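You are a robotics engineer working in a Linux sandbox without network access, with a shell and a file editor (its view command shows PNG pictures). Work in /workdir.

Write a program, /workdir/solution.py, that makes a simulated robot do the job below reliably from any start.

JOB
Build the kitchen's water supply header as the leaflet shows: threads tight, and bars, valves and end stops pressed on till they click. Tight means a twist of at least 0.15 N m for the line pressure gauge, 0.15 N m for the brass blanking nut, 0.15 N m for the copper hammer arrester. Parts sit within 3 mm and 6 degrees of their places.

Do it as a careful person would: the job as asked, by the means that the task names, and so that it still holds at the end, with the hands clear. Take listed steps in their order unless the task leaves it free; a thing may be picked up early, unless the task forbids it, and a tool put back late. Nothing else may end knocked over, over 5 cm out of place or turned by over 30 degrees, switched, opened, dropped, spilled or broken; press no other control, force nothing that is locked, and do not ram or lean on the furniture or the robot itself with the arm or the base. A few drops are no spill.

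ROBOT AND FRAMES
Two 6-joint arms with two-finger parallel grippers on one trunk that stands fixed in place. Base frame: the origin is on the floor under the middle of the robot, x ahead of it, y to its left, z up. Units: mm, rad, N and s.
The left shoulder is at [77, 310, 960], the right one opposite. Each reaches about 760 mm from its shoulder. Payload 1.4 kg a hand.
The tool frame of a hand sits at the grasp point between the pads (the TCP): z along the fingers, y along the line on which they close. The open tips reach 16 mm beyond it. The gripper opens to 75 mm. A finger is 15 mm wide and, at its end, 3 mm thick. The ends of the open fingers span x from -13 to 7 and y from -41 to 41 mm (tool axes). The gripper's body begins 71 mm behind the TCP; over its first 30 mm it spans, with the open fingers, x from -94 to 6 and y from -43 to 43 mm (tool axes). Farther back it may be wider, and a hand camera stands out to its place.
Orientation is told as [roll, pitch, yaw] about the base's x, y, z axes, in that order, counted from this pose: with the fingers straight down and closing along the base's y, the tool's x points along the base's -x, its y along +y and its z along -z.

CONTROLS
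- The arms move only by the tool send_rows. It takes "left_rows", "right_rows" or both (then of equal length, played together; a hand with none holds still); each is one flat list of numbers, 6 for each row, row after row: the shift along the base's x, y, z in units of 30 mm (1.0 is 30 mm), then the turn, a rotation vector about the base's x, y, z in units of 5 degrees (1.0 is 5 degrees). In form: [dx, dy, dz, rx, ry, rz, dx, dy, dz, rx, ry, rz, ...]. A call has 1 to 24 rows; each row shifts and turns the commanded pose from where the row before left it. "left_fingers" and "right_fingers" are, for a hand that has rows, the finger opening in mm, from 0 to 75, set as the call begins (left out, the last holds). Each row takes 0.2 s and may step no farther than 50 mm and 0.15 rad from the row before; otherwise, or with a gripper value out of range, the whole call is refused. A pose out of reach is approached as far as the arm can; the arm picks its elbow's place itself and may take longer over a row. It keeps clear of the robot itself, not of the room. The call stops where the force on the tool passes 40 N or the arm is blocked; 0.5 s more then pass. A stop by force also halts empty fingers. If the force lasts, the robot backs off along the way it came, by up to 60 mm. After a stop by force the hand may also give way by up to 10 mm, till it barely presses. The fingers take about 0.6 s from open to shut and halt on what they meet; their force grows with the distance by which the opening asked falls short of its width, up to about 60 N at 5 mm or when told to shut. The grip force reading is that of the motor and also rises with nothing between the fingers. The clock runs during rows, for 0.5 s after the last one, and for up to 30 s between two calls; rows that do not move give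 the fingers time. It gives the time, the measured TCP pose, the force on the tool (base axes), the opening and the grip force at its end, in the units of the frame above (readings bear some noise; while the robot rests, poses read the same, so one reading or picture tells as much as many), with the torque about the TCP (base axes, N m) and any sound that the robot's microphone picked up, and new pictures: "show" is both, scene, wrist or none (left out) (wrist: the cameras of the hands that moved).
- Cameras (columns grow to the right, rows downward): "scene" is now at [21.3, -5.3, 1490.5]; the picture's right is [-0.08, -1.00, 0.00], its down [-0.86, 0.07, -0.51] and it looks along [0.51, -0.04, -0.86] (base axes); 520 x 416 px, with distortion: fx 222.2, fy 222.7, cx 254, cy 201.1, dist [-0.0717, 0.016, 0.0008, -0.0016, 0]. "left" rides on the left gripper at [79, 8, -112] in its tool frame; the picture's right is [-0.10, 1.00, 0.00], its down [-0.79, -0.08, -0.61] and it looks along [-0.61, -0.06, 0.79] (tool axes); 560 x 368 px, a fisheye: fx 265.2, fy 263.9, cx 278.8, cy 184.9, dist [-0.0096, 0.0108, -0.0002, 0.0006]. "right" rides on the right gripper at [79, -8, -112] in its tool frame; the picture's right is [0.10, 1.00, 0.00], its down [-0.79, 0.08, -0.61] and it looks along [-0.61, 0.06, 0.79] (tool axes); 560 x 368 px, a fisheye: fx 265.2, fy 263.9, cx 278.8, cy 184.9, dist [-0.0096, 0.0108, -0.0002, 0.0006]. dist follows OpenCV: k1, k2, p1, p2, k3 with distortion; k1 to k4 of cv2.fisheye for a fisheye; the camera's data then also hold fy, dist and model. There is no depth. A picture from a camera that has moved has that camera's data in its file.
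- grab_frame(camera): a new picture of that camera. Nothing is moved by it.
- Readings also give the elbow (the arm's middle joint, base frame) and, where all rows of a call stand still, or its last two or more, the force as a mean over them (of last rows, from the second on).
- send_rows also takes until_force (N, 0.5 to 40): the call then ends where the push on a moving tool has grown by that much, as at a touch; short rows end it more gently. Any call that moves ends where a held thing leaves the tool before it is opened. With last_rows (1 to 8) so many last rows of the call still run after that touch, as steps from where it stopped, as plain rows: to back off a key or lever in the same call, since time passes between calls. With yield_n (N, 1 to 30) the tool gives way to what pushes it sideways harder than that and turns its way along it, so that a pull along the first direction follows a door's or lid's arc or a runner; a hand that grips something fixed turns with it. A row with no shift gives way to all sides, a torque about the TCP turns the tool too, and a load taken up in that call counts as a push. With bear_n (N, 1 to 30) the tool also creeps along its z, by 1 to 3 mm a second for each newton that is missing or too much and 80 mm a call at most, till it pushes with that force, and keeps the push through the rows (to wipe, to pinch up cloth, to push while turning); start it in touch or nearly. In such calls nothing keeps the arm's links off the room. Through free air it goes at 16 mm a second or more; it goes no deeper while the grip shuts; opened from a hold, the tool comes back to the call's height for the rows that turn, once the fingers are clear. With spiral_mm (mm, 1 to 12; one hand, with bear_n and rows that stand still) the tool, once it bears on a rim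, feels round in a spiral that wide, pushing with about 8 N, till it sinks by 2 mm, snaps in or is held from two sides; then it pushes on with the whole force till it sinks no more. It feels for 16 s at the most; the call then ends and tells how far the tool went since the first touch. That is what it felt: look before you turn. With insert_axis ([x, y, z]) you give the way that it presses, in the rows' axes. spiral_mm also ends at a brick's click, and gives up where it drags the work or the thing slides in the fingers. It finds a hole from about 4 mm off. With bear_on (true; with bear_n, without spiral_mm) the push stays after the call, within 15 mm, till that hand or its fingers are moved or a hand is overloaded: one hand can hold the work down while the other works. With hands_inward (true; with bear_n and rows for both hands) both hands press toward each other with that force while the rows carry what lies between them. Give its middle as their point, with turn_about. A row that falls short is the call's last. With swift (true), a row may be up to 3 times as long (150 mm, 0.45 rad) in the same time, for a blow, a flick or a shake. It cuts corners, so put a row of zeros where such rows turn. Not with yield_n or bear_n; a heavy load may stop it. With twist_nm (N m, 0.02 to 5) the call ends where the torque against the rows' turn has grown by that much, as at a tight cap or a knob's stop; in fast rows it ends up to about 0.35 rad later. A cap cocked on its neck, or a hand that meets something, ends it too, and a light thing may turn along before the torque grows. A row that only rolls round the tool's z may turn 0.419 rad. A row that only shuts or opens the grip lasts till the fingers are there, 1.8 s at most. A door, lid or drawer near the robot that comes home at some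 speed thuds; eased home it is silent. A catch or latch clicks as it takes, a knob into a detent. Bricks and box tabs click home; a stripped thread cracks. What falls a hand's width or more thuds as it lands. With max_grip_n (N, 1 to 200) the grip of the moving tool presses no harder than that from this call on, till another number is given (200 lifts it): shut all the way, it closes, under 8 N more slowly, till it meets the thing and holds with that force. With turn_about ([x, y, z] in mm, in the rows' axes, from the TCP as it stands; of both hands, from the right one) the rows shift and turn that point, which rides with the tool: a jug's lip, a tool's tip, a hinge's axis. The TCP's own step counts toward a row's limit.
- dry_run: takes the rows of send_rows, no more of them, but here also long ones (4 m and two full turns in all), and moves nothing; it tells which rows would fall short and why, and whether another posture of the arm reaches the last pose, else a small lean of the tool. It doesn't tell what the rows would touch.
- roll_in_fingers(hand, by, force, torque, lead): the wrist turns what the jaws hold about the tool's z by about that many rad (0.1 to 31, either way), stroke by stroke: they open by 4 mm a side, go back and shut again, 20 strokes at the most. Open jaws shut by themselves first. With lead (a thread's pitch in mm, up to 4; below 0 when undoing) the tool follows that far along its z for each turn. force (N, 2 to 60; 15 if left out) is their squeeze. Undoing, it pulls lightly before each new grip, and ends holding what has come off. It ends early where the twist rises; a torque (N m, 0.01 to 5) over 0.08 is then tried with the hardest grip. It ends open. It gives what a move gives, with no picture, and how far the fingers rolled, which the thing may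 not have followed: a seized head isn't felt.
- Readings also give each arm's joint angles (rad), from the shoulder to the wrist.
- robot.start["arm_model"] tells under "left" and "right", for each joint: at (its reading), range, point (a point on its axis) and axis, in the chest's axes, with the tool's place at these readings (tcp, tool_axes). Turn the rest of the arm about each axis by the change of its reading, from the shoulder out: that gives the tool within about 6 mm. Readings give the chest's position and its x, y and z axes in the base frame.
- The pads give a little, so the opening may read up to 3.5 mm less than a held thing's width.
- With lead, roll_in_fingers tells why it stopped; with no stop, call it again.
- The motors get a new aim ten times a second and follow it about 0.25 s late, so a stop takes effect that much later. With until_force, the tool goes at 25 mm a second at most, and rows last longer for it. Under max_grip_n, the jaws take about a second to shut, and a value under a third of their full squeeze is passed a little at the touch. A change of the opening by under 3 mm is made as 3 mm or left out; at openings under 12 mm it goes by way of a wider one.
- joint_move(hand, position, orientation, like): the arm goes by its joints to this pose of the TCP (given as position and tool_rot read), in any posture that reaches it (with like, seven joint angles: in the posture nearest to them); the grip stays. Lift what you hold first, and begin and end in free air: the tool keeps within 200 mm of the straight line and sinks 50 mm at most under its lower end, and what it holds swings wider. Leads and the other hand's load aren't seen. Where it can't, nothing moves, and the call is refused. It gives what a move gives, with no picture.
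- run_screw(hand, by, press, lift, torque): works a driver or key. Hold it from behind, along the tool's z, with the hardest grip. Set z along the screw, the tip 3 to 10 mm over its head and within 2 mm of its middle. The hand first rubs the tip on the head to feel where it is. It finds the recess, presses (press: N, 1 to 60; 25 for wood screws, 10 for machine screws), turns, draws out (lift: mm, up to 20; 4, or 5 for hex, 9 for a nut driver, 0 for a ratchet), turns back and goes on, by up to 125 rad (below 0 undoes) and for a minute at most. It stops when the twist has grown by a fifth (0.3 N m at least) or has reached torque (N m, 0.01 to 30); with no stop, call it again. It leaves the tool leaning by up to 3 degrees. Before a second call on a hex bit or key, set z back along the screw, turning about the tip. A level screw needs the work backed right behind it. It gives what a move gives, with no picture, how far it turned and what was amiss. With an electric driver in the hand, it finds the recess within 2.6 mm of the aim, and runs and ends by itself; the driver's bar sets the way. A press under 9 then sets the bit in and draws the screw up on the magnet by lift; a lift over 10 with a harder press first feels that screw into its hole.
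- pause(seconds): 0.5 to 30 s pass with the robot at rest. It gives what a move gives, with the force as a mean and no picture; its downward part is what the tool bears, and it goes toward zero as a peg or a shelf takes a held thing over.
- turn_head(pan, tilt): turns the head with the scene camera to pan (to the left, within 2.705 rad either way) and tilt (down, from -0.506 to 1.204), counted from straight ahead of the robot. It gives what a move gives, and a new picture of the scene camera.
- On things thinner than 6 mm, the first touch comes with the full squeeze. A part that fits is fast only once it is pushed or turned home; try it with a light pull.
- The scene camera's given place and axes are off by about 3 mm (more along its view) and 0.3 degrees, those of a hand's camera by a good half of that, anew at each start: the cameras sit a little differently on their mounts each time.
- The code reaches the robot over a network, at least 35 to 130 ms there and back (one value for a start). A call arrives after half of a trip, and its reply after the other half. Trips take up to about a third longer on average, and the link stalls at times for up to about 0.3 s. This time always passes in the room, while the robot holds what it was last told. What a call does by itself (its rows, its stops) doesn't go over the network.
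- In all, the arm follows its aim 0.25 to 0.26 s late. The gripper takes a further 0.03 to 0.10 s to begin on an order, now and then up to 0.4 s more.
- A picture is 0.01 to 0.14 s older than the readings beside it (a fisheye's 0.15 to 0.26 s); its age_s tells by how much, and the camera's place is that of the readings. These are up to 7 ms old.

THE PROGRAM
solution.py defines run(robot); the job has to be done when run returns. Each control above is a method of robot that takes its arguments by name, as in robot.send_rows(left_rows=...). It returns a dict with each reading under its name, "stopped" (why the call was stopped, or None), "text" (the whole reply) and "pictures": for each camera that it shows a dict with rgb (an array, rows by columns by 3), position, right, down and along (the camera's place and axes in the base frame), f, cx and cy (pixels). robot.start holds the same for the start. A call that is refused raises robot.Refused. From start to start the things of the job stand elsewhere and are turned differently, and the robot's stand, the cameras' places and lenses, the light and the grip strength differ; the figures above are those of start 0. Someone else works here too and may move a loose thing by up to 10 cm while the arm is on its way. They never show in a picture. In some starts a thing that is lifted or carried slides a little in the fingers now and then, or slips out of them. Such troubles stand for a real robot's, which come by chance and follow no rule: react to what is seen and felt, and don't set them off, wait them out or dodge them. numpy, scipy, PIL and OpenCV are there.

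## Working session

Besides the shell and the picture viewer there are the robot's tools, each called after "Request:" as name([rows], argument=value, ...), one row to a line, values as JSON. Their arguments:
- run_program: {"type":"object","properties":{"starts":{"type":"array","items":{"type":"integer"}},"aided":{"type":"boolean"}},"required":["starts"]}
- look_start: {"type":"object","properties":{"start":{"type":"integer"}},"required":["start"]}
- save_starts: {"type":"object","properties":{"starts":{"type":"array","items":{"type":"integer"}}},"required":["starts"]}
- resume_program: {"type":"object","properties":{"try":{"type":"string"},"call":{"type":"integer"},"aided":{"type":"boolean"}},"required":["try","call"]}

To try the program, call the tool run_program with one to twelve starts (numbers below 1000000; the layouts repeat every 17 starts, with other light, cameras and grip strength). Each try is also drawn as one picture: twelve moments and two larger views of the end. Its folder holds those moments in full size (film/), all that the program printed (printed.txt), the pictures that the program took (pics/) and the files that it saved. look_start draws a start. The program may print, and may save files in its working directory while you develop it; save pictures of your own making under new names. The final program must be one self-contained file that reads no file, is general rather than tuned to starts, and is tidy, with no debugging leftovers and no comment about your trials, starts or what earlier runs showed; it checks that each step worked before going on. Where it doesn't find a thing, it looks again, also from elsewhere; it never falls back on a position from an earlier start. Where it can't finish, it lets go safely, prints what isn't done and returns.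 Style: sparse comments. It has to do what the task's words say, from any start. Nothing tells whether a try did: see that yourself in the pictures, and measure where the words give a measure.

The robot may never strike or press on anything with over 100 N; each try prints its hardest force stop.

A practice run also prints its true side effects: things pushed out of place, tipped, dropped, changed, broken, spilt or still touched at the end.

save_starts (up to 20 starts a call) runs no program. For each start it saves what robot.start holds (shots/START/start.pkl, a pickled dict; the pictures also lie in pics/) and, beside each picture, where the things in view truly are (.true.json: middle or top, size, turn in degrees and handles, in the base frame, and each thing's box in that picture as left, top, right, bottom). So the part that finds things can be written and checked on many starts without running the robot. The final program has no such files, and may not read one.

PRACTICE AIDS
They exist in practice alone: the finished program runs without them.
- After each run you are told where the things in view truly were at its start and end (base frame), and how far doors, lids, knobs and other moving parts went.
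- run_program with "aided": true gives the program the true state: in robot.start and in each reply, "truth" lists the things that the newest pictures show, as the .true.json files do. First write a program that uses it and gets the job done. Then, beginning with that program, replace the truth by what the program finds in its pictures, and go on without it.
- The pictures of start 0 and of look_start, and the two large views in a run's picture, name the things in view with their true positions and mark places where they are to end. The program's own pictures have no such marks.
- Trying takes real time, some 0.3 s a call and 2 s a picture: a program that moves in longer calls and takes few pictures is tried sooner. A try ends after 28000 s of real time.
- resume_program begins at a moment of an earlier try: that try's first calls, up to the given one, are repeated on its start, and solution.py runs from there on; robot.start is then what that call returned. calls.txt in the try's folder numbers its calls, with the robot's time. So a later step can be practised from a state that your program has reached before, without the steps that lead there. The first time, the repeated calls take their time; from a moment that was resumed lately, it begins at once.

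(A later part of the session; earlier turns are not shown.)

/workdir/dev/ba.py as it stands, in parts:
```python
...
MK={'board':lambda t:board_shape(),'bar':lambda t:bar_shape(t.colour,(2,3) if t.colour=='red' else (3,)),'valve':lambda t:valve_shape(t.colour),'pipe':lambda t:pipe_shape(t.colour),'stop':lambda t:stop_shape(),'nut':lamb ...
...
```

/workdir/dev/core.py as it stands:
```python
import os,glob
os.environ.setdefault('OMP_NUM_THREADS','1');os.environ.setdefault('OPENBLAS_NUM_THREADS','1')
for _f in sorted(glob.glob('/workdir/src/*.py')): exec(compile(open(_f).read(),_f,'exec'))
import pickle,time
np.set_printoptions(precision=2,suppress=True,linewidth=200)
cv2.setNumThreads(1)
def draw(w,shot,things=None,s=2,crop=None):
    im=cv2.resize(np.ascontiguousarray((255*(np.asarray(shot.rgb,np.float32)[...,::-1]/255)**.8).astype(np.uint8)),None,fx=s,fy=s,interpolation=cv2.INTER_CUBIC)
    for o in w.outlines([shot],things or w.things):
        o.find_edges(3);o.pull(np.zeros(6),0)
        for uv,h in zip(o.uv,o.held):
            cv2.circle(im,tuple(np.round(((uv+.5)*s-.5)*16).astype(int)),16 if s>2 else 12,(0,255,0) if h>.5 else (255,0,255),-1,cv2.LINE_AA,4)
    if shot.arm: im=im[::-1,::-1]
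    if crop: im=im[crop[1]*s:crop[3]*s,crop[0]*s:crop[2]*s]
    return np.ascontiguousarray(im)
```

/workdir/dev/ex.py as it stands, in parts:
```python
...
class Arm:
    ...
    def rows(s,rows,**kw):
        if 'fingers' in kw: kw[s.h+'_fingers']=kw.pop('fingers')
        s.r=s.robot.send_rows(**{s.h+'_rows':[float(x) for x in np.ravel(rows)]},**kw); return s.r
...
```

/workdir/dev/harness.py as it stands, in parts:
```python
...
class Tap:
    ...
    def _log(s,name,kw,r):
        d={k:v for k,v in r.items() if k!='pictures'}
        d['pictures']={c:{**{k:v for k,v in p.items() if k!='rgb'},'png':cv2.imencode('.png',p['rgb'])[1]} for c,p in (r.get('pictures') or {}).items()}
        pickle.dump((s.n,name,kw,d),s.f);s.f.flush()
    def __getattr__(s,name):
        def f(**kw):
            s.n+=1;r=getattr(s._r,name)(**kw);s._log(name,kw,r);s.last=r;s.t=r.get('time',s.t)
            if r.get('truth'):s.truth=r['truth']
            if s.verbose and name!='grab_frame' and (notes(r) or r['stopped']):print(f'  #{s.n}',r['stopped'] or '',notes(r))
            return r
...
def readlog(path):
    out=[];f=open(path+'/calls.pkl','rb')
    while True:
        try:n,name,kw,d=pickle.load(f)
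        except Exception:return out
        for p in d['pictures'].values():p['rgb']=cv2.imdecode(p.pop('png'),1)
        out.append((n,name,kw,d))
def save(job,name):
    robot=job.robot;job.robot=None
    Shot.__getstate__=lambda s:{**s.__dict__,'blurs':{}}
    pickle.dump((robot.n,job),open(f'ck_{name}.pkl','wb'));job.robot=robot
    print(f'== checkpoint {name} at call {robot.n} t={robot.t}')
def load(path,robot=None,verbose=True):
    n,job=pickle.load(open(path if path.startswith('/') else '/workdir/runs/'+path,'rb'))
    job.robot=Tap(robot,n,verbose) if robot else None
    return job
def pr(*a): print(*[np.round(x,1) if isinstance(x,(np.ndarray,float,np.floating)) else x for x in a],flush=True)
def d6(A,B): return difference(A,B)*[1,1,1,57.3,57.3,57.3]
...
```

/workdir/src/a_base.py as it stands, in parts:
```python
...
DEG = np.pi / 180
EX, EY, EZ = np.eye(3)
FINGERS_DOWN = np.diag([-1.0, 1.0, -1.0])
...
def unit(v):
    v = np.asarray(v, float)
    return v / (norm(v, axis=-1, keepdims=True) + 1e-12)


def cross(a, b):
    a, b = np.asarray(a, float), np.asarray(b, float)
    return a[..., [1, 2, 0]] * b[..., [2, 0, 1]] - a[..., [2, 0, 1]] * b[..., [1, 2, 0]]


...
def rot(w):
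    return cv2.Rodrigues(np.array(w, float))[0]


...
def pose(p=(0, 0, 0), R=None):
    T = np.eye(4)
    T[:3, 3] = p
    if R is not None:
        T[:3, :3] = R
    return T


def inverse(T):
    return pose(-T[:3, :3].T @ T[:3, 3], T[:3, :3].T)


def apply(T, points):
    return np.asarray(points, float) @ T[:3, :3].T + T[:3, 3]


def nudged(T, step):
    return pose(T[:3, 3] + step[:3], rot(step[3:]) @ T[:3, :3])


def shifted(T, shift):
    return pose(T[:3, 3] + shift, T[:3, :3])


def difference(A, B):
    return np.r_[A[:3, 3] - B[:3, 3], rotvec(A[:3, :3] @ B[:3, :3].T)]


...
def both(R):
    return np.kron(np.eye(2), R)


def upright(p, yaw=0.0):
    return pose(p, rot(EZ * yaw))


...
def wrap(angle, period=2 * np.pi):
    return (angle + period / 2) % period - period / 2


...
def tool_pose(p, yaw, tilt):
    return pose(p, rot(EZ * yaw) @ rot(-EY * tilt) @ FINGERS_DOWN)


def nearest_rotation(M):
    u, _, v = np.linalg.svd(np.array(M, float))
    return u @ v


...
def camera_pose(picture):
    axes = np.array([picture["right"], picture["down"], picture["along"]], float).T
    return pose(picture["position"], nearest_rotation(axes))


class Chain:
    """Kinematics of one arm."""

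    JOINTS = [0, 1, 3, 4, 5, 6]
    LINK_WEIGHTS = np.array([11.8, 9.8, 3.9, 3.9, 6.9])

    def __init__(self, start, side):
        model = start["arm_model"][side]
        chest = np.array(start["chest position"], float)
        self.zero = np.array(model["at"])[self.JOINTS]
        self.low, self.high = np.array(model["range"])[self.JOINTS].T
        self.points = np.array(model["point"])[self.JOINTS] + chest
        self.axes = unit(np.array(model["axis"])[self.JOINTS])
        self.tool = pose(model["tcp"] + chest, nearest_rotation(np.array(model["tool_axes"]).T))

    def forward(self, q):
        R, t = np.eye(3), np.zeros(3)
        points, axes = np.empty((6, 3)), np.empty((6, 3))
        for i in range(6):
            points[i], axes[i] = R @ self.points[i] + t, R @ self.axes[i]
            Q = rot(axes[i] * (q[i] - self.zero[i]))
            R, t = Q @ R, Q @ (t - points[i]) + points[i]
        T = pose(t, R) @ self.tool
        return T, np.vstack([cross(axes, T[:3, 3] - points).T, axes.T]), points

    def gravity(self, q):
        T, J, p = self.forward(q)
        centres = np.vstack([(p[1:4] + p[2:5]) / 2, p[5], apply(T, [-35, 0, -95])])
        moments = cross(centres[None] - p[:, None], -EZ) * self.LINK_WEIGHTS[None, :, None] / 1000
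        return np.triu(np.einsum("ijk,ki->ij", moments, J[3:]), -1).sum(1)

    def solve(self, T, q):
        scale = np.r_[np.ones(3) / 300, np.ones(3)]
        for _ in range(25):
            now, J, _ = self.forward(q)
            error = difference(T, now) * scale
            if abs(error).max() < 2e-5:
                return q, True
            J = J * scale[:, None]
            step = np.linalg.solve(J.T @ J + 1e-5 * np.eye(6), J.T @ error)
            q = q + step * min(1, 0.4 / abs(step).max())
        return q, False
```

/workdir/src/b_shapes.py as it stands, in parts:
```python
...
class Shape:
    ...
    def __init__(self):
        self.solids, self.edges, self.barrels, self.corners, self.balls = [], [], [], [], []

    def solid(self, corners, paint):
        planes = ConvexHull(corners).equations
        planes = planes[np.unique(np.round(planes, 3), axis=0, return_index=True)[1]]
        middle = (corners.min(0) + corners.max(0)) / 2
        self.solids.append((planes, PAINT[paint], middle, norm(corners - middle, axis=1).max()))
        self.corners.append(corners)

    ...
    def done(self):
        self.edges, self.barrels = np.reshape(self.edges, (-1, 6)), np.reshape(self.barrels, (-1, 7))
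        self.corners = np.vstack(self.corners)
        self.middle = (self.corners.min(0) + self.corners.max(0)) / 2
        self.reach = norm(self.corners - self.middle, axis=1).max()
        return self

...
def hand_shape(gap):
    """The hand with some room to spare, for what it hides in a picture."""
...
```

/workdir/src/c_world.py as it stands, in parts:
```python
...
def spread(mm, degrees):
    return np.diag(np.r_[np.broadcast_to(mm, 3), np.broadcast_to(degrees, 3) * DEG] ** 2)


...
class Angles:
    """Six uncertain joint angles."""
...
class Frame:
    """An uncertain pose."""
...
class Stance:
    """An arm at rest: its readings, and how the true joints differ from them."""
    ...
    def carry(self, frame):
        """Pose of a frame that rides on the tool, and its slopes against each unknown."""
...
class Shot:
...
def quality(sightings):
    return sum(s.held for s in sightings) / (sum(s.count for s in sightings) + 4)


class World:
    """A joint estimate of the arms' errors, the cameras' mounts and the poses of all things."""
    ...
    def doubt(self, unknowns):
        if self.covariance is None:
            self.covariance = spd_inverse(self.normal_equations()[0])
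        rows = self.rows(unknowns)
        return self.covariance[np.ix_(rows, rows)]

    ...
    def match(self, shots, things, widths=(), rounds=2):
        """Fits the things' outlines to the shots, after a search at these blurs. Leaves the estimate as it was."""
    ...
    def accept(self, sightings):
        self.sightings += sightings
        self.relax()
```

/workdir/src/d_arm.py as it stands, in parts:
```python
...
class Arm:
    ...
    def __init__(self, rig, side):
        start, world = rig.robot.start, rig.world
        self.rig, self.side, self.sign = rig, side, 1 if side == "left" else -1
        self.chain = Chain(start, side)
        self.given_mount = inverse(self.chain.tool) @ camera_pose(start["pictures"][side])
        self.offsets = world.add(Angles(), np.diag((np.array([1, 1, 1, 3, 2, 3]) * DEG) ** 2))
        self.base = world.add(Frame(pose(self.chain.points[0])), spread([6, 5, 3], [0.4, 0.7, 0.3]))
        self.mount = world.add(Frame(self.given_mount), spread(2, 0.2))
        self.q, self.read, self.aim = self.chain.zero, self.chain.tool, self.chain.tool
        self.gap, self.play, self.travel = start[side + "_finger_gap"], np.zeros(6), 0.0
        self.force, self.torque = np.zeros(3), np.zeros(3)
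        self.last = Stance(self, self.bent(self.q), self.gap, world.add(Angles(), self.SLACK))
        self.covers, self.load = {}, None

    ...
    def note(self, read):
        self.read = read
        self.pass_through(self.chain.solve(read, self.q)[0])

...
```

View /workdir/v/a.png

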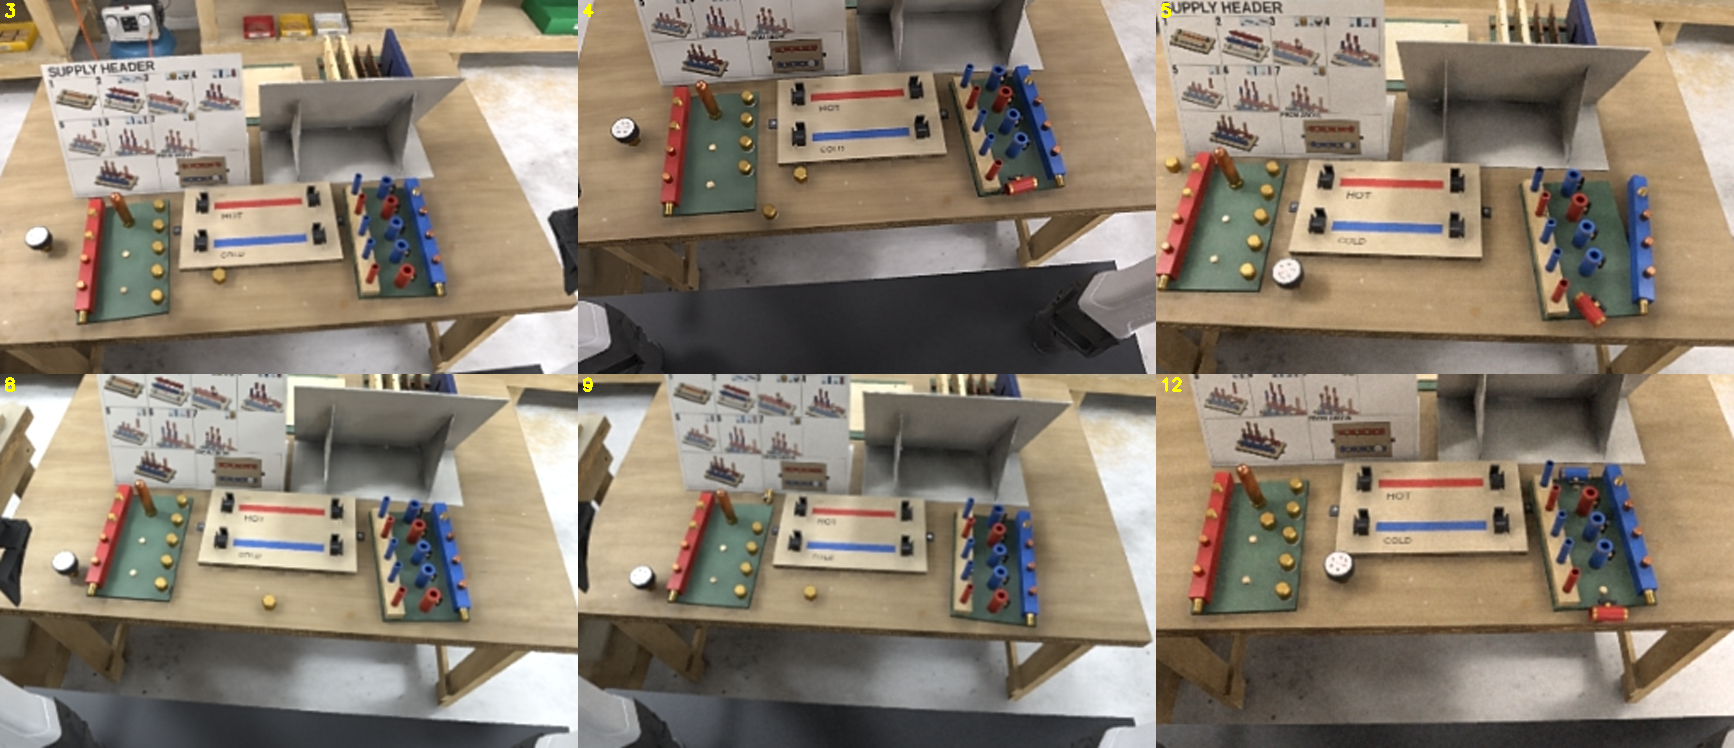

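```bash
cd /workdir; python3 - <<'E'
s=open('src/a_base.py').read()
i=s.index('class Chain:')
s=s[:i]+'''class Chain:
    """Kinematics of one arm: a swivel, three parallel hinges, the wrist's yaw and its roll."""

    JOINTS = [0, 1, 3, 4, 5, 6]
    SQUARE = np.array([0, 90, 90, 0, 90, 0]) * DEG
    LINK_WEIGHTS = np.array([11.8, 9.8, 3.9, 3.9, 6.9])

    def __init__(self, start, side):
        model = start["arm_model"][side]
        chest = np.array(start["chest position"], float)
        self.zero = self.start_q = np.array(model["at"])[self.JOINTS]
        self.low, self.high = np.array(model["range"])[self.JOINTS].T
        self.points = np.array(model["point"])[self.JOINTS] + chest
        self.axes = unit(np.array(model["axis"])[self.JOINTS])
        self.tool = self.start_tool = pose(model["tcp"] + chest, nearest_rotation(np.array(model["tool_axes"]).T))
        tool, J, p = self.forward(self.SQUARE)
        p[:, 1], p[5, 0] = p[0, 1], p[3, 0]
        self.zero, self.points, self.axes = self.SQUARE, p, np.round(J[3:].T)
        self.tool = pose([tool[0, 3], p[0, 1], tool[2, 3]], FINGERS_DOWN)

    def forward(self, q):
        R, t = np.eye(3), np.zeros(3)
        points, axes = np.empty((6, 3)), np.empty((6, 3))
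        for i in range(6):
            points[i], axes[i] = R @ self.points[i] + t, R @ self.axes[i]
            Q = rot(axes[i] * (q[i] - self.zero[i]))
            R, t = Q @ R, Q @ (t - points[i]) + points[i]
        T = pose(t, R) @ self.tool
        return T, np.vstack([cross(axes, T[:3, 3] - points).T, axes.T]), points

    def gravity(self, q):
        T, J, p = self.forward(q)
        centres = np.vstack([(p[1:4] + p[2:5]) / 2, p[5], apply(T, [-35, 0, -95])])
        moments = cross(centres[None] - p[:, None], -EZ) * self.LINK_WEIGHTS[None, :, None] / 1000
        return np.triu(np.einsum("ijk,ki->ij", moments, J[3:]), -1).sum(1)

    def solve(self, T):
        """Joint angles for one tool pose or many; the elbow is straight where a pose is too far off."""
        p = self.points
        R = T[..., :3, :3] @ FINGERS_DOWN
        wrist = T[..., :3, 3] + R @ ([p[3, 0], p[3, 1], p[4, 2]] - self.tool[:3, 3]) - p[0]
        swivel = np.arctan2(wrist[..., 1], wrist[..., 0])
        c, s = np.cos(swivel)[..., None], np.sin(swivel)[..., None]
        ahead, aside = c * R[..., 0, :] + s * R[..., 1, :], c * R[..., 1, :] - s * R[..., 0, :]
        pitch = np.arctan2(ahead[..., 2], R[..., 2, 2])
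        shoulder, upper, fore, neck = (p[i, 0] - p[j, 0] - 1j * (p[i, 2] - p[j, 2]) for i, j in ((1, 0), (2, 1), (3, 2), (4, 3)))
        span = norm(wrist[..., :2], axis=-1) - 1j * wrist[..., 2] - shoulder - 1j * neck.imag * np.exp(1j * pitch)
        elbow = np.arccos(np.clip((abs(span) ** 2 - abs(upper) ** 2 - abs(fore) ** 2) / (2 * abs(upper * fore)), -1, 1))
        second = elbow - np.angle(fore / upper)
        first = np.angle(span / (upper + fore * np.exp(1j * second)))
        turns = [swivel, first, second, wrap(pitch - first - second),
                 -np.arcsin(np.clip(aside[..., 2], -1, 1)), np.arctan2(aside[..., 0], aside[..., 1])]
        return self.SQUARE + np.stack(turns, -1) * self.axes.sum(1)
'''
open('src/a_base.py','w').write(s)
s=open('src/d_arm.py').read()
s=s.replace("inverse(self.chain.tool) @ camera_pose","inverse(self.chain.start_tool) @ camera_pose")
s=s.replace("self.q, self.read, self.aim = self.chain.zero, self.chain.tool, self.chain.tool","self.q, self.read, self.aim = self.chain.start_q, self.chain.start_tool, self.chain.start_tool")
s=s.replace("self.chain.solve(read, self.q)[0]","self.chain.solve(read)")
open('src/d_arm.py','w').write(s)
E
cat > /tmp/a.py <<'E'
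import sys; sys.path.insert(0,'/workdir/dev')
from harness import *
np.set_printoptions(precision=3)
L=readlog('/workdir/runs/006_start3');st=L[0][3]
for side in ('left','right'):
    c=Chain(st,side);rng=np.random.default_rng(0)
    q=np.array([0,.9,1.2,0,1.57,0])+rng.uniform(-.7,.7,(5,6));T=np.array([c.forward(x)[0] for x in q]);print(abs(c.solve(T)-q).max())
    aim=c.start_tool;X=[];Y=[]
    for n,name,kw,d in L[1:]:
        if name=='send_rows' and side+'_rows' in kw:
            for r in np.reshape(kw[side+'_rows'],(-1,6)):aim=nudged(aim,r*np.r_[[30]*3,[5*DEG]*3])
            rd=pose(d[side+'_position'],Rotation.from_euler('xyz',d[side+'_tool_rot']).as_matrix()@FINGERS_DOWN)
            qa,qr=c.solve(aim),c.solve(rd);J=c.forward(qr)[1].copy();J[:3]/=1000
            tau=J.T@np.r_[d[side+'_wrist_force'],d[side+'_ft_torque']]
            print((qr-np.array(d[side+'_joint angles'])[c.JOINTS])/DEG,(qa-qr)/DEG,tau,d[side+'_wrist_force'])
E
python3 /tmp/a.py
```

```text
4.218847493575595e-15
[-0.041  0.036  0.077 -0.109  0.039  0.119] [ 0.09   1.325 -1.963  1.233  0.182  0.149] [-0.1   -0.692 -0.923 -0.664  0.024  0.048] [2.6, -1.2, 1.5]
[-0.004  0.065 -0.291  0.257 -0.007 -0.007] [-0.254 -0.378 -0.168  0.199 -0.392 -0.303] [-0.017 -0.495 -0.844 -0.55   0.022 -0.055] [2.1, -1.0, 0.7]
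[ 0.048 -0.025 -0.024  0.021 -0.05  -0.101] [ 0.156  0.281 -0.105  0.096  0.205  0.253] [-0.712  0.363  1.266  0.975  0.312 -0.153] [-3.8, 3.1, -0.1]
[ 0.04  -0.067  0.06  -0.027 -0.03  -0.05 ] [ 0.162 -0.073  0.673  0.035 -0.294 -0.227] [-0.482 -0.721 -1.269 -0.901  0.168 -0.023] [3.8, -1.4, 0.8]
[-0.033 -0.061  0.019 -0.093  0.111  0.13 ] [ 0.395 -0.296  0.149 -0.707 -0.062  0.101] [0.047 0.355 0.236 0.049 0.007 0.001] [0.1, -0.1, -0.8]
[-0.009 -0.021  0.14  -0.094 -0.01  -0.011] [ 0.088  0.232 -0.278  0.26   0.204  0.044] [-0.404  0.51   1.734  1.172  0.125 -0.187] [-5.5, 0.6, -0.6]
[-0.011  0.038 -0.094  0.019 -0.    -0.005] [-0.148  0.055 -0.723  0.549 -0.441 -0.142] [-0.204  0.477  0.593  0.211  0.148  0.003] [-1.1, 0.4, -1.3]
[-0.01   0.006 -0.157  0.111 -0.009  0.03 ] [-0.093 -0.642  0.923 -0.894  0.261 -0.027] [ 0.04   0.066 -0.319 -0.301 -0.037  0.016] [1.4, -0.2, -0.4]
[ 0.005  0.055 -0.022 -0.007 -0.027  0.   ] [-0.404  0.126 -0.648  0.454 -0.471 -0.482] [ 0.259 -0.308 -0.567 -0.292 -0.069 -0.039] [1.4, -0.3, 0.7]
[-0.014 -0.007 -0.123  0.033  0.035  0.004] [-0.023 -0.405  0.478  0.076  0.307  0.004] [-0.294  0.066  0.687  0.556  0.103  0.012] [-1.8, 1.9, 0.2]
[ 0.016  0.002 -0.036  0.004  0.023 -0.011] [-0.499  0.659 -0.53  -0.196 -0.392 -0.372] [ 0.432  0.653  1.4    0.673 -0.204  0.203] [-1.8, -2.9, -2.6]
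6.661338147750939e-15
[-0.059 -0.056  0.093 -0.093 -0.043 -0.006] [ 0.374  0.179  0.504 -0.314  0.121  0.428] [ 0.107  0.222  0.447  0.425 -0.047 -0.013] [-1.6, -0.6, -0.4]
[-0.075  0.011 -0.164  0.156 -0.04   0.035] [-0.164  0.253  0.153 -0.205 -0.535 -0.335] [ 0.7    0.101  1.229  1.113 -0.245  0.19 ] [-5.4, -1.0, 0.4]
[-0.054 -0.016 -0.    -0.033 -0.033 -0.082] [ 0.062  0.214 -0.197  0.432 -0.049  0.262] [-1.063  1.317  2.949  2.215  0.353 -0.347] [-8.4, -5.9, -1.0]
[-0.043 -0.159  0.146 -0.087 -0.036 -0.02 ] [-0.181 -0.186  0.963 -0.335 -0.349 -0.462] [-0.254  0.138  0.176  0.111  0.091  0.001] [-0.2, -0.6, -0.2]
[ 0.033 -0.086  0.016  0.049  0.062  0.013] [ 0.045 -0.475  0.122  0.107 -0.284 -0.359] [ 0.025  0.013 -0.814 -0.724  0.042 -0.041] [3.4, 0.1, -0.5]
[-0.042 -0.039 -0.015  0.015  0.034 -0.051] [0.121 0.317 0.025 0.039 0.269 0.244] [-0.346 -0.21   0.345  0.352  0.145 -0.083] [-2.1, -0.6, 0.6]
[-0.005 -0.082 -0.006  0.013 -0.033 -0.062] [ 0.064  0.104  0.092 -0.081  0.005 -0.093] [ 0.589 -0.059 -0.129 -0.087 -0.228  0.104] [0.5, 1.7, 0.1]
[ 0.016  0.013  0.044 -0.022 -0.072  0.025] [ 0.293 -0.652  0.426 -0.435  0.239  0.202] [ 0.231 -0.018 -0.55  -0.43  -0.087  0.086] [2.1, 0.9, -0.2]
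[ 0.018  0.028 -0.088  0.054 -0.007 -0.037] [-0.456 -0.05   0.272 -0.311 -0.33  -0.526] [ 0.357 -0.462 -0.81  -0.398 -0.149 -0.004] [2.1, 0.5, 1.1]
[-0.032 -0.024  0.002  0.083 -0.051 -0.023] [ 0.2    0.366  0.393 -0.153  0.176  0.38 ] [-0.038  0.231  0.788  0.577 -0.04   0.045] [-2.2, -1.2, -0.2]
[-0.049  0.027  0.029  0.015 -0.029  0.051] [ 0.458  0.225  0.368 -0.328 -0.092  0.395] [ 0.182  0.4    1.226  0.712 -0.097  0.148] [-2.6, 2.2, -1.7]
```

```bash
cd /workdir; cat > src/d_arm.py <<'E'
# ---------------------------------------------------------------- moving

class Trouble(Exception):
    pass


def blend(A, B, count):
    step = difference(B, A)
    return [nudged(A, step * (i + 1) / count) for i in range(count)]


def subdivide(poses, mm, degrees):
    path = []
    for A, B in zip(poses, poses[1:]):
        step = difference(B, A)
        path += blend(A, B, int(max(norm(step[:3]) / mm, norm(step[3:]) / DEG / degrees)) + 1)
    return path


def hand_points(gap, sign):
    """Points on the skin of a hand; those of the fingers come first."""
    points = []
    for z in (16.5, 10, 3, -5, -15, -27, -40, -55, -70):
        back, thickness = max(-13 - 0.8 * (16.5 - z), -72), 3 + 0.25 * (16.5 - z)
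        for x, y in itertools.product(np.linspace(7, back, 4 if z > 0 else 3), (0, thickness)):
            points += [[x, gap / 2 + y, z], [x, -gap / 2 - y, z]]
    points += itertools.product((6, -27, -60, -94), (-45, -22, 0, 22, 45), (-71, -101))
    points += itertools.product((-5, -85), (-30, 0, 30), (-140, -180))
    points += [[x, 8 * sign, -128] for x in (15, 30, 45, 60)]
    points += [[84, 8 * sign, -118] + 18 * unit(way) for way in itertools.product((-1, 0, 1), repeat=3) if any(way)]
    return np.array(points, float)


FINGER_POINTS = 120


class Relief:
    """How high things stand over each spot of the bench."""

    CELL, CORNER, SIZE = 2.0, np.array([200.0, -780.0]), (330, 780)
    ROOMS = (0, 2, 4, 6, 10, 16, 24)

    def __init__(self, solids, bench, back):
        x = self.CORNER[0] + self.CELL * np.arange(self.SIZE[0])
        heights = np.repeat((bench + 4 * np.maximum(x - back, 0))[:, None], self.SIZE[1], 1).astype(np.float32)
        for corners in sorted(solids, key=lambda c: c[:, 2].max()):
            cells = np.round((corners[:, :2] - self.CORNER)[:, ::-1] / self.CELL).astype(np.int32)
            cv2.fillConvexPoly(heights, cv2.convexHull(cells), float(corners[:, 2].max()))
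        discs = [cv2.getStructuringElement(cv2.MORPH_ELLIPSE, (room + 1, room + 1)) for room in self.ROOMS]
        self.layers = np.stack([cv2.dilate(heights, disc) for disc in discs], -1)

    def over(self, points):
        cells = np.clip(np.round((points[..., :2] - self.CORNER) / self.CELL), 0, np.array(self.SIZE) - 1).astype(int)
        return self.layers[cells[..., 0], cells[..., 1]]

    def clearance(self, T, points):
        """The room around points that ride on each of these poses; it only grows on the way up."""
        X = points @ np.swapaxes(T[..., :3, :3], -1, -2) + T[..., None, :3, 3]
        return np.minimum(X[..., 2:].astype(np.float32) - self.over(X), np.float32(self.ROOMS)).max(-1).min(-1)


class Arm:
    PLAY = np.array([0.11, 0, 0, 0, 0.05, 0]) * DEG
    SAG = np.array([0, 0.045, 0.07, 0.15, 0.15, 0]) * DEG
    SLACK = np.diag((np.array([0.06, 0.04, 0.04, 0.08, 0.06, 0.1]) * DEG) ** 2)

    def __init__(self, rig, side):
        start, world = rig.robot.start, rig.world
        self.rig, self.side, self.sign = rig, side, 1 if side == "left" else -1
        self.chain = Chain(start, side)
        self.given_mount = inverse(self.chain.start_tool) @ camera_pose(start["pictures"][side])
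        self.offsets = world.add(Angles(), np.diag((np.array([1, 1, 1, 3, 2, 3]) * DEG) ** 2))
        self.base = world.add(Frame(pose(self.chain.points[0])), spread([6, 5, 3], [0.4, 0.7, 0.3]))
        self.mount = world.add(Frame(self.given_mount), spread(2, 0.2))
        self.q, self.read, self.aim = self.chain.start_q, self.chain.start_tool, self.chain.start_tool
        self.gap, self.play, self.travel = start[side + "_finger_gap"], np.zeros(6), 0.0
        self.force, self.torque = np.zeros(3), np.zeros(3)
        self.last = Stance(self, self.bent(self.q), self.gap, world.add(Angles(), self.SLACK))
        self.covers, self.load = {}, None

    def cover(self, gap):
        return self.covers.get(round(gap)) or self.covers.setdefault(round(gap), hand_shape(round(gap)))

    def bent(self, q):
        return q + self.play + self.SAG * self.chain.gravity(q)

    def pass_through(self, q):
        self.play = np.clip(self.play - (q - self.q), -self.PLAY, self.PLAY)
        self.travel += abs(q - self.q).max()
        self.q = q

    def note(self, read):
        self.read = read
        self.pass_through(self.chain.solve(read))

    @property
    def stance(self):
        if self.travel > 0.002 or abs(self.gap - self.last.gap) > 1:
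            kept = 0.9 * np.exp(-self.travel / 0.3)
            slack = self.rig.world.add(Angles(kept * self.last.slack.value), (1 - kept ** 2) * self.SLACK,
                                       [(self.last.slack, kept * np.eye(6))])
            self.last, self.travel = Stance(self, self.bent(self.q), self.gap, slack), 0.0
        elif self.travel:
            self.last, self.travel = Stance(self, self.bent(self.q), self.gap, self.last.slack), 0.0
        return self.last

    @property
    def T(self):
        return self.stance.tool()

    def true_joints(self, T):
        return self.chain.solve(pose(self.chain.points[0]) @ inverse(self.base.value) @ T)

    def true_pose(self, q):
        return self.base.value @ shifted(self.chain.forward(q)[0], -self.chain.points[0])

    def ease(self, T):
        """How far, in degrees, the joints stay from their limits and the elbow from being straight."""
        q = self.true_joints(T)
        low = np.maximum(self.chain.low + np.maximum(self.offsets.value, 0), [-9, -9, 0.45, -9, -9, -9])
        high = self.chain.high + np.minimum(self.offsets.value, 0)
        return (np.minimum(q - low, high - q) * [1, 1, 0.5, 1, 1, 1]).min(-1) / DEG

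    def readings_along(self, path):
        slack = 0.9 * self.stance.slack.value
        start = previous = self.q + self.play
        play, joints = self.play, []
        for T in path:
            if self.ease(T) < -2:
                raise Trouble(f"the {self.side} arm can't reach {np.round(T[:3, 3])}")
            q = self.true_joints(T) - self.offsets.value
            q = q - self.SAG * self.chain.gravity(q) - slack * np.exp(-abs(q - start).max() / 0.3)
            play = np.where(abs(q - previous) > 0.02 * DEG, -self.PLAY * np.sign(q - previous), play)
            joints.append(q - play)
            previous = q
        return joints

    def send(self, steps, fingers=None, **options):
        rows = np.reshape(steps, (-1, 6)) / np.r_[[30] * 3, [5 * DEG] * 3]
        options[self.side + "_rows"] = [float(v) for v in rows.ravel()]
        if fingers is not None:
            options[self.side + "_fingers"] = float(np.clip(fingers, 0, 75))
        reply = self.rig.call("send_rows", **options)
        for step in np.reshape(steps, (-1, 6)):
            self.aim = nudged(self.aim, step)
        if reply["stopped"] or any(k in options for k in ("bear_n", "yield_n")):
            self.aim = self.read
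        return reply

    def play_path(self, path, rest=0, **options):
        """Takes the tool through these true poses, one a row."""
        joints = self.readings_along(path)
        reads = [self.aim] + [self.chain.forward(q)[0] for q in joints]
        reads[1:2] = subdivide(reads[:2], 48, 8.4)
        steps = [difference(B, A) for A, B in zip(reads, reads[1:])] + [np.zeros(6)] * rest
        for q in joints[:-1]:
            self.pass_through(q)
        for first in range(0, len(steps), 24):
            reply = self.send(steps[first:first + 24], **options)
            if reply["stopped"]:
                break
        return reply

    def follow(self, poses, mm=40, degrees=7, **options):
        return self.play_path(subdivide([self.T, *poses], mm, degrees), **options)

    def skin(self, gap=None):
        points = hand_points(self.gap if gap is None else gap, self.sign)
        return np.vstack([points, apply(self.load.frame.value, self.load.shape.skin)]) if self.load else points

    def swing(self, A, B, relief, skin):
        """A path by the joints that passes over everything."""
        a, b = self.true_joints(A), self.true_joints(B)
        needed = min(15, relief.clearance(np.array([A, B]), skin).min() - 2)
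        for rise in np.array([0, 3, 6, 10, 15, 22, 30]) * DEG:
            corners = [a, a - rise * np.eye(6)[1], b - rise * np.eye(6)[1], b]
            path = np.array([self.true_pose(q) for p, r in zip(corners, corners[1:])
                             for q in np.linspace(p, r, int(abs(r - p).max() / DEG) + 2)[1:]])
            if relief.clearance(path, skin).min() >= needed:
                return path
        raise Trouble(f"the {self.side} arm finds no free way")

    def go(self, goal, relief, up=0.0, down=0.0, fingers=None, **options):
        """Goes straight up, swings over, and comes straight down on the goal."""
        A, B = shifted(self.T, EZ * up), shifted(goal, EZ * down)
        mm, degrees = (28, 6) if self.load else (42, 7.5)
        path = subdivide([self.T, A], 14, degrees) if up else []
        last = A
        way = self.swing(A, B, relief, self.skin(max(self.gap, fingers or 0)))
        for T, following in zip(way, way[1:]):
            step = difference(following, last)
            if norm(step[:3]) > mm or norm(step[3:]) > degrees * DEG:
                path.append(last := T)
        path += [B] + (subdivide([B, goal], 14, degrees) if down else [])
        return self.play_path(path, fingers=fingers, **options)

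    def creep(self, T, mm=0.5, tries=3, point=np.zeros(3)):
        """Works against the joints' friction till a point on the tool is where this pose puts it."""
        for _ in range(tries):
            now = self.T
            if norm(apply(T, point) - apply(now, point)) < mm and norm(difference(T, now)[3:]) < mm * DEG:
                return True
            wanted = self.chain.forward(self.readings_along([T])[0])[0]
            self.send([difference(wanted, self.read)])
        return False

    def set_fingers(self, gap, **options):
        return self.send([np.zeros(6)], fingers=gap, **options)


class Rig:
    def __init__(self, robot):
        self.robot, self.world, self.heard = robot, World(), []
        self.arms = self.left, self.right = Arm(self, "left"), Arm(self, "right")

    def call(self, name, **arguments):
        reply = getattr(self.robot, name)(**arguments)
        for arm in self.arms:
            if arm.side + "_position" in reply:
                turn = Rotation.from_euler("xyz", reply[arm.side + "_tool_rot"]).as_matrix()
                arm.note(pose(reply[arm.side + "_position"], turn @ FINGERS_DOWN))
                arm.gap = reply[arm.side + "_finger_gap"]
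                arm.force, arm.torque = (np.array(reply[arm.side + k]) for k in ("_wrist_force", "_ft_torque"))
        return reply

    def shoot(self, arm):
        picture = self.call("grab_frame", camera=arm.side)["pictures"][arm.side]
        arm.note(camera_pose(picture) @ inverse(arm.given_mount))
        return Shot(picture, arm.mount, arm, {a: a.stance for a in self.arms})

    def overview(self, pan=0.0, tilt=0.95):
        picture = self.call("turn_head", pan=pan, tilt=tilt)["pictures"]["scene"]
        mount = self.world.add(Frame(camera_pose(picture)), spread(3, 0.3))
        return Shot(picture, mount, None, {a: a.stance for a in self.arms})

    def settle(self, shots=()):
        needed = [t.frame for t in self.world.things]
        for arm in self.arms:
            needed += [arm.offsets, arm.base, arm.mount, arm.last.slack]
        for shot in shots:
            needed += [shot.mount] + [stance.slack for stance in shot.stances.values()]
        self.world.settle(needed)

    def relief(self, without=()):
        things = [t for t in self.world.things if not t.holder and t not in without]
        board = self.world.things[0]
        return Relief([apply(t.T, part) for t in things for part in t.shape.parts], board.p[2] - 18, board.p[0] + 112)

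    def rehome(self, thing, holder, noise):
        """Lets a thing ride on a hand from now on, or stay where it is."""
        T, slopes = thing.holder.stance.carry(thing.frame) if thing.holder else (thing.T, [(thing.frame, np.eye(6))])
        frame = Frame(T)
        if holder:
            frame.value = inverse(holder.T) @ T
            back = both(holder.T[:3, :3].T)
            slopes += [(u, -J) for u, J in holder.stance.carry(frame)[1] if u is not frame]
            slopes, noise = [(u, back @ J) for u, J in slopes], back @ noise @ back.T
        if thing.holder:
            thing.holder.load = None
        thing.frame, thing.holder = self.world.add(frame, noise, slopes), holder
        if holder:
            holder.load = thing
E
python3 - <<'E'
s=open('/workdir/src/b_shapes.py').read()
s=s.replace("self.barrels, self.corners, self.balls =","self.barrels, self.parts, self.balls =").replace("self.corners.append(corners)","self.parts.append(corners)")
s=s.replace("self.corners = np.vstack(self.corners)","self.corners = np.vstack(self.parts)\n        self.skin = self.edges[np.unique(np.round(self.edges[:, :3] / 6), axis=0, return_index=True)[1], :3]")
open('/workdir/src/b_shapes.py','w').write(s)
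E
cat > /tmp/a.py <<'E'
import sys; sys.path.insert(0,'/workdir/dev')
from harness import *
from ba import MK
rig=load('006_start3/ck_cal2.pkl');w=rig.world
st=readlog('/workdir/runs/006_start3')[0][3]
for t in w.things:t.shape=MK[t.kind](t)
for a in rig.arms:
    a.covers={};a.chain=Chain(st,a.side)
for s in rig.shots:
    for x in s.stances.values():x.known=None
Q=[x for x in w.match(rig.shots,w.things,rounds=1) if x.held>.3*x.count];w.sightings=[];w.accept(Q);print(quality(Q))
for a in rig.arms: print(np.sqrt(np.diag(w.doubt([a.mount])))*[1,1,1,57,57,57],d6(a.mount.value,a.given_mount),a.offsets.value/DEG)
rig.settle();rig.shots=[]
print([len(t.shape.skin) for t in w.things], len(hand_points(30,1)),hand_points(30,1)[118:122])
t0=time.time();R=rig.relief();print(time.time()-t0)
cv2.imwrite('/workdir/v/a.png',np.clip((R.layers[::-1,::-1,0]-735)*2,0,255))
rig.robot=type('R',(),dict(n=43,t=0));import os;os.chdir('/workdir/runs/006_start3');save(rig,'cal3')
bar=[t for t in w.things if t.name=='red bar'][0];board=w.things[0]
goal=board.T@upright([50,0,6.8],-np.pi/2)
a=rig.left
for tilt in (30,35,40,45,50,55,60):
    print(tilt,[(y,int(min(a.ease(bar.T@tool_pose([-30,0,46],y*DEG,tilt*DEG)),a.ease(goal@tool_pose([-30,0,46],y*DEG,tilt*DEG))))) for y in range(20,90,10)])
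bar=[t for t in w.things if t.name=='blue bar'][0];goal=board.T@upright([-50,0,6.8],-np.pi/2);a=rig.right
for tilt in (10,20,30,35,40,45,50,55,60):
    print(tilt,[(y,int(a.ease(bar.T@tool_pose([30,0,46],y*DEG,tilt*DEG))),int(a.ease(goal@tool_pose([30,0,46],y*DEG,tilt*DEG)))) for y in range(50,110,10)])
E
python3 /tmp/a.py
```

```text
0.7072659101002755
[0.25 0.47 0.37 0.07 0.05 0.19] [ 0.99 -0.02 -3.5   0.03  0.02  0.02] [-0.2   0.49 -0.19  1.62 -0.9  -3.34]
[0.26 0.46 0.35 0.07 0.05 0.19] [-0.95 -1.92  0.38 -0.09 -0.08  0.03] [ 0.24 -0.22 -0.68 -2.33  0.06 -3.81]
[624, 24, 24, 24, 24, 24, 212, 76, 40, 76, 40, 212, 76, 40, 76, 40, 76, 132, 200, 200, 40, 70, 46, 30] 202 [[ -72.     39.62  -70.  ]
 [ -72.    -39.62  -70.  ]
 [   6.    -45.    -71.  ]
 [   6.    -45.   -101.  ]]
0.03445863723754883
== checkpoint cal3 at call 43 t=0
30 [(20, -2), (30, 5), (40, 8), (50, 10), (60, 11), (70, 11), (80, 9)]
35 [(20, 8), (30, 12), (40, 15), (50, 17), (60, 17), (70, 17), (80, 16)]
40 [(20, 13), (30, 18), (40, 20), (50, 22), (60, 22), (70, 22), (80, 21)]
45 [(20, 18), (30, 19), (40, 21), (50, 23), (60, 27), (70, 26), (80, 25)]
50 [(20, 15), (30, 17), (40, 19), (50, 22), (60, 25), (70, 30), (80, 23)]
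55 [(20, 13), (30, 15), (40, 17), (50, 20), (60, 24), (70, 29), (80, 20)]
60 [(20, 12), (30, 13), (40, 16), (50, 19), (60, 24), (70, 27), (80, 16)]
10 [(50, 19, 5), (60, 19, 5), (70, 19, 5), (80, 19, 5), (90, 20, 4), (100, 14, 4)]
20 [(50, 25, 11), (60, 23, 13), (70, 22, 15), (80, 20, 17), (90, 18, 18), (100, 10, 19)]
30 [(50, 29, 14), (60, 27, 18), (70, 24, 22), (80, 20, 24), (90, 16, 26), (100, 5, 27)]
35 [(50, 31, 16), (60, 28, 21), (70, 24, 24), (80, 20, 27), (90, 13, 30), (100, 2, 31)]
40 [(50, 33, 17), (60, 29, 23), (70, 25, 27), (80, 20, 30), (90, 10, 33), (100, -4, 34)]
45 [(50, 35, 18), (60, 31, 24), (70, 25, 29), (80, 19, 33), (90, 5, 36), (100, -18, 36)]
50 [(50, 37, 19), (60, 32, 26), (70, 25, 31), (80, 17, 35), (90, 0, 35), (100, -22, 33)]
55 [(50, 35, 19), (60, 33, 27), (70, 25, 33), (80, 14, 36), (90, -7, 33), (100, -26, 31)]
60 [(50, 34, 20), (60, 29, 29), (70, 25, 35), (80, 10, 34), (90, -22, 31), (100, -31, 28)][ WARN:0@3.205] global loadsave.cpp:1063 imwrite_ Unsupported depth image for selected encoder is fallbacked to CV_8U.
```

```bash
cd /workdir; cat >> dev/harness.py <<'E'
PINCH=np.array([-1,0,8.])
def grasp(p,yaw,tilt): return tool_pose(p,yaw*DEG,tilt*DEG)@pose(-PINCH)
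def named(rig,n,k=0): return [t for t in rig.world.things if t.name==n][k]
def look(rig,arms,things=None,widths=()):
    w=rig.world;S=[rig.shoot(a) for a in arms];rig.shots=getattr(rig,'shots',[])+S
    Q=[x for x in w.match(S,things or w.things,widths) if x.held>.3*x.count];w.accept(Q);rig.settle()
    for s in S: cv2.imwrite(f'ov_{rig.robot.n:03d}_{s.arm.side}.png',draw(w,s))
    rig.shots=[]
    return Q
def state(a,tag=''): pr(tag,'n',a.rig.robot.n,'t',a.rig.robot.t,'read-aim',d6(a.read,a.aim),'F',a.force,'M',a.torque*10,'gap',a.gap,a.rig.robot.last.get(a.side+'_finger_force'))
E
cat > solution.py <<'E'
import sys; sys.path.insert(0,'/workdir/dev')
from harness import *
def run(robot):
    rig=load('006_start3/ck_cal3.pkl',robot);w=rig.world;a=rig.left
    bar=named(rig,'red bar');board=w.things[0]
    G=grasp([-30,0,42],60,42);R=rig.relief()
    a.go(shifted(bar.T@G,EZ*35),R,down=20,fingers=40,rest=1);state(a,'hover')
    look(rig,[a]);a.follow([bar.T@G],mm=10,rest=1);a.creep(bar.T@G);pr(d6(a.T,bar.T@G));state(a,'at')
    a.set_fingers(0);state(a,'shut')
    rig.rehome(bar,a,spread(1,[1,1,1]));f0=bar.frame.value
    a.follow([shifted(a.T,EZ*40)],mm=10,rest=1);state(a,'lifted')
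    Q=look(rig,[a],widths=(2,));pr('inhand',d6(bar.frame.value,f0),quality([q for q in Q if q.thing is bar]))
    goal=board.T@upright([50,0,6.8],-np.pi/2)
    a.go(shifted(goal,EZ*32)@inverse(bar.frame.value),rig.relief(),up=60,down=40,rest=1);state(a,'over')
    f0=bar.frame.value;Q=look(rig,[a],widths=(2,));pr('inhand',d6(bar.frame.value,f0),quality([q for q in Q if q.thing is bar]),d6(bar.T,goal))
    b=rig.right;b.go(tool_pose((520,-170,870),45*DEG,25*DEG),rig.relief(),rest=1)
    f0=bar.frame.value;Q=look(rig,[b]);pr('inhand',d6(bar.frame.value,f0),quality([q for q in Q if q.thing is bar]),d6(bar.T,goal))
    for i in range(4):
        a.creep(shifted(goal,EZ*27)@inverse(bar.frame.value),mm=.1,tries=1);pr(d6(bar.T,goal));state(a)
    f0=bar.frame.value;Q=look(rig,[a,b]);pr('inhand',d6(bar.frame.value,f0),quality([q for q in Q if q.thing is bar]),d6(bar.T,goal))
    save(rig,'over')
    for i in range(10):
        a.send([[0,0,-3,0,0,0]]);pr(d6(bar.T,goal));state(a)
    f0=bar.frame.value;Q=look(rig,[a,b]);pr('inhand',d6(bar.frame.value,f0),quality([q for q in Q if q.thing is bar]),d6(bar.T,goal))
E
cat runs/006_start3/calls.txt | tail -4
```

```text
40 59.0 s grab_frame
41 61.9 s send_rows
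42 62.0 s grab_frame
43 64.8 s send_rows
```

Request:
resume_program(try="006_start3", call=43, aided=true)

```text
start 3: the program ran to its end; ended at 101 s after 32 calls; force stops 0; side effects: mf bar red is still touched; picture: runs/007_start3/film.png
truly, at the start (base frame, mm): red test pipe middle [373.0, -213.0, 787.0], turned -92.0 degrees; red test pipe middle [541.0, -220.0, 787.0], turned -92.0 degrees; blue test pipe middle [429.0, -215.0, 787.0], turned -92.0 degrees; blue test pipe middle [597.0, -222.0, 787.0], turned -92.0 degrees; blue test pipe middle [485.0, -217.0, 787.0], turned -92.0 degrees; red header bar middle [470.0, 356.0, 773.0], turned 4.0 degrees; red push-fit valve middle [370.0, -285.0, 779.0], turned -2.0 degrees; brass end stop middle [370.0, 206.0, 763.0], turned -86.0 degrees; red push-fit valve middle [538.0, -292.0, 779.0], turned -2.0 degrees; brass end stop middle [537.0, 219.0, 763.0], turned -86.0 degrees; blue header bar middle [479.0, -355.0, 773.0], turned -2.0 degrees; blue push-fit valve middle [426.0, -287.0, 779.0], turned -2.0 degrees; brass end stop middle [426.0, 211.0, 763.0], turned -86.0 degrees; blue push-fit valve middle [594.0, -294.0, 779.0], turned -2.0 degrees; brass end stop middle [593.0, 223.0, 763.0], turned -86.0 degrees; blue push-fit valve middle [482.0, -289.0, 779.0], turned -2.0 degrees
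truly, at the end (base frame, mm): red test pipe middle [373.0, -213.0, 787.0], turned -92.0 degrees; red test pipe middle [541.0, -220.0, 787.0], turned -92.0 degrees; blue test pipe middle [429.0, -215.0, 787.0], turned -92.0 degrees; blue test pipe middle [597.0, -222.0, 787.0], turned -92.0 degrees; blue test pipe middle [485.0, -217.0, 787.0], turned -92.0 degrees; red header bar middle [590.0, 9.0, 805.0], turned -90.0 degrees; red push-fit valve middle [370.0, -285.0, 779.0], turned -2.0 degrees; brass end stop middle [370.0, 206.0, 763.0], turned -86.0 degrees; red push-fit valve middle [538.0, -292.0, 779.0], turned -2.0 degrees; brass end stop middle [537.0, 219.0, 763.0], turned -86.0 degrees; blue header bar middle [479.0, -355.0, 773.0], turned -2.0 degrees; blue push-fit valve middle [426.0, -287.0, 779.0], turned -2.0 degrees; brass end stop middle [426.0, 211.0, 763.0], turned -86.0 degrees; blue push-fit valve middle [594.0, -294.0, 779.0], turned -2.0 degrees; brass end stop middle [593.0, 223.0, 763.0], turned -86.0 degrees; blue push-fit valve middle [482.0, -289.0, 779.0], turned -2.0 degrees
ap 14.9 55.6
inhand [-1.3  0.1  0.1  0.1 -0.7  0.1] 0.7
over n 54 t 85.0 read-aim [-8.6  3.8 -7.3  1.3  2.   0.2] F [ 0.2  0.5 -1.4] M [-0.2  0.7  0. ] gap 14.9 55.3
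inhand [-0.2  0.2  0.3 -0.1 -0.5  0.1] 0.4 [-10.4   4.1  23.9   1.3   1.5   0. ]
inhand [ 0.  -0.  -0.   0.   0.1 -0. ] 0.7 [-10.4   4.   23.9   1.2   1.6   0. ]
[-4.3  0.6 22.1  0.1  0.8 -0.3]
 n 58 t 89.8 read-aim [-12.    4.3 -12.    1.5   2.8  -0.1] F [-5.9  3.2 -1.6] M [0.4 0.1 0.4] gap 14.9 55.9
[-2.   0.6 22.6  0.2  0.7 -0. ]
 n 59 t 90.6 read-aim [-13.9   3.7 -16.3   1.7   3.5  -0.2] F [-4.   3.4 -2.6] M [-0.3  0.7 -0.2] gap 14.9 56.6
[-1.2  0.6 23.2  0.2  0.5  0.1]
 n 60 t 91.4 read-aim [-14.4   4.6 -20.    1.8   4.   -0. ] F [ 1.  -0.8 -0.4] M [ 0.2  1.3 -0.1] gap 14.9 56.3
[-0.9  0.4 24.3  0.1  0.4  0.1]
 n 61 t 92.2 read-aim [-14.9   5.  -22.6   2.    4.3   0. ] F [ 7.7 -4.3 -3.8] M [2.5 1.  0.8] gap 14.9 56.1
inhand [ 0.1 -0.   0.2  0.1 -0.1  0.1] 0.5 [-1.7  0.6 22.5  0.1  0.5 -0. ]
== checkpoint over at call 63 t=92.2
[-1.5  0.6 21.6  0.1  0.5 -0. ]
 n 64 t 94.0 read-aim [-15.    5.  -20.9   2.    4.3   0. ] F [ 2.1 -0.2  2. ] M [0.2 2.  0.9] gap 14.9 55.8
[-1.2  0.6 21.7  0.   0.3 -0. ]
 n 65 t 94.8 read-aim [-15.    5.1 -18.1   1.9   4.1   0. ] F [ 0.9 -0.6  2.5] M [0.2 2.2 0.4] gap 14.9 55.7
[-1.3  0.6 21.5  0.1  0.4 -0. ]
 n 66 t 95.6 read-aim [-15.2   4.8 -15.4   1.9   4.3  -0. ] F [-1.   1.   1.9] M [0.3 2.3 0.8] gap 14.9 55.3
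[-1.1  0.6 21.7 -0.   0.2 -0. ]
 n 67 t 96.4 read-aim [-15.3   4.7 -12.4   1.8   4.1  -0. ] F [-0.4  1.1  3.6] M [0.1 2.7 0.5] gap 14.9 56.3
[-1.1  0.6 21.4 -0.   0.2 -0. ]
 n 68 t 97.2 read-aim [-15.1   5.   -9.7   1.8   4.1  -0. ] F [-1.9  1.2  4.2] M [0.5 2.4 0.3] gap 14.9 56.1
[ 1.2 -0.2 20.9 -0.2 -0.3  0.1]
 n 69 t 98.0 read-aim [-13.5   4.2  -7.4   1.6   3.6   0.1] F [-0.8 -1.2  0.2] M [1.6 1.4 0.2] gap 14.9 56.1
[ 2.7 -0.7 18.4 -0.4 -0.6  0.1]
 n 70 t 98.8 read-aim [-12.6   3.3  -7.1   1.5   3.3   0.1] F [-3.1 -0.4  3.3] M [3.6 1.7 1.5] gap 14.9 57.0
[ 4.  -1.1 17.3 -0.4 -1.  -0. ]
 n 71 t 99.6 read-aim [-11.8   2.5  -5.3   1.5   2.9  -0.1] F [-5.   1.7  1.3] M [2.6 0.8 0.9] gap 14.9 55.9
[ 4.1 -1.2 17.4 -0.4 -1.  -0. ]
 n 72 t 100.4 read-aim [-11.7   2.4  -2.2   1.5   2.9  -0.1] F [-2.6  0.1  3.3] M [ 2.2 -0.2  0.5] gap 14.9 56.0
[ 4.  -1.1 16.5 -0.4 -1.  -0.1]
 n 73 t 101.2 read-aim [-11.8   2.6  -0.2   1.5   2.9  -0.1] F [-6.3  2.5  6.1] M [2.4 0.4 0.6] gap 14.9 55.7
inhand [-0.1 -0.1 -0.   0.   0.   0. ] 0.0 [ 3.1 -2.5 18.1 -0.4 -1.  -0.2]
```

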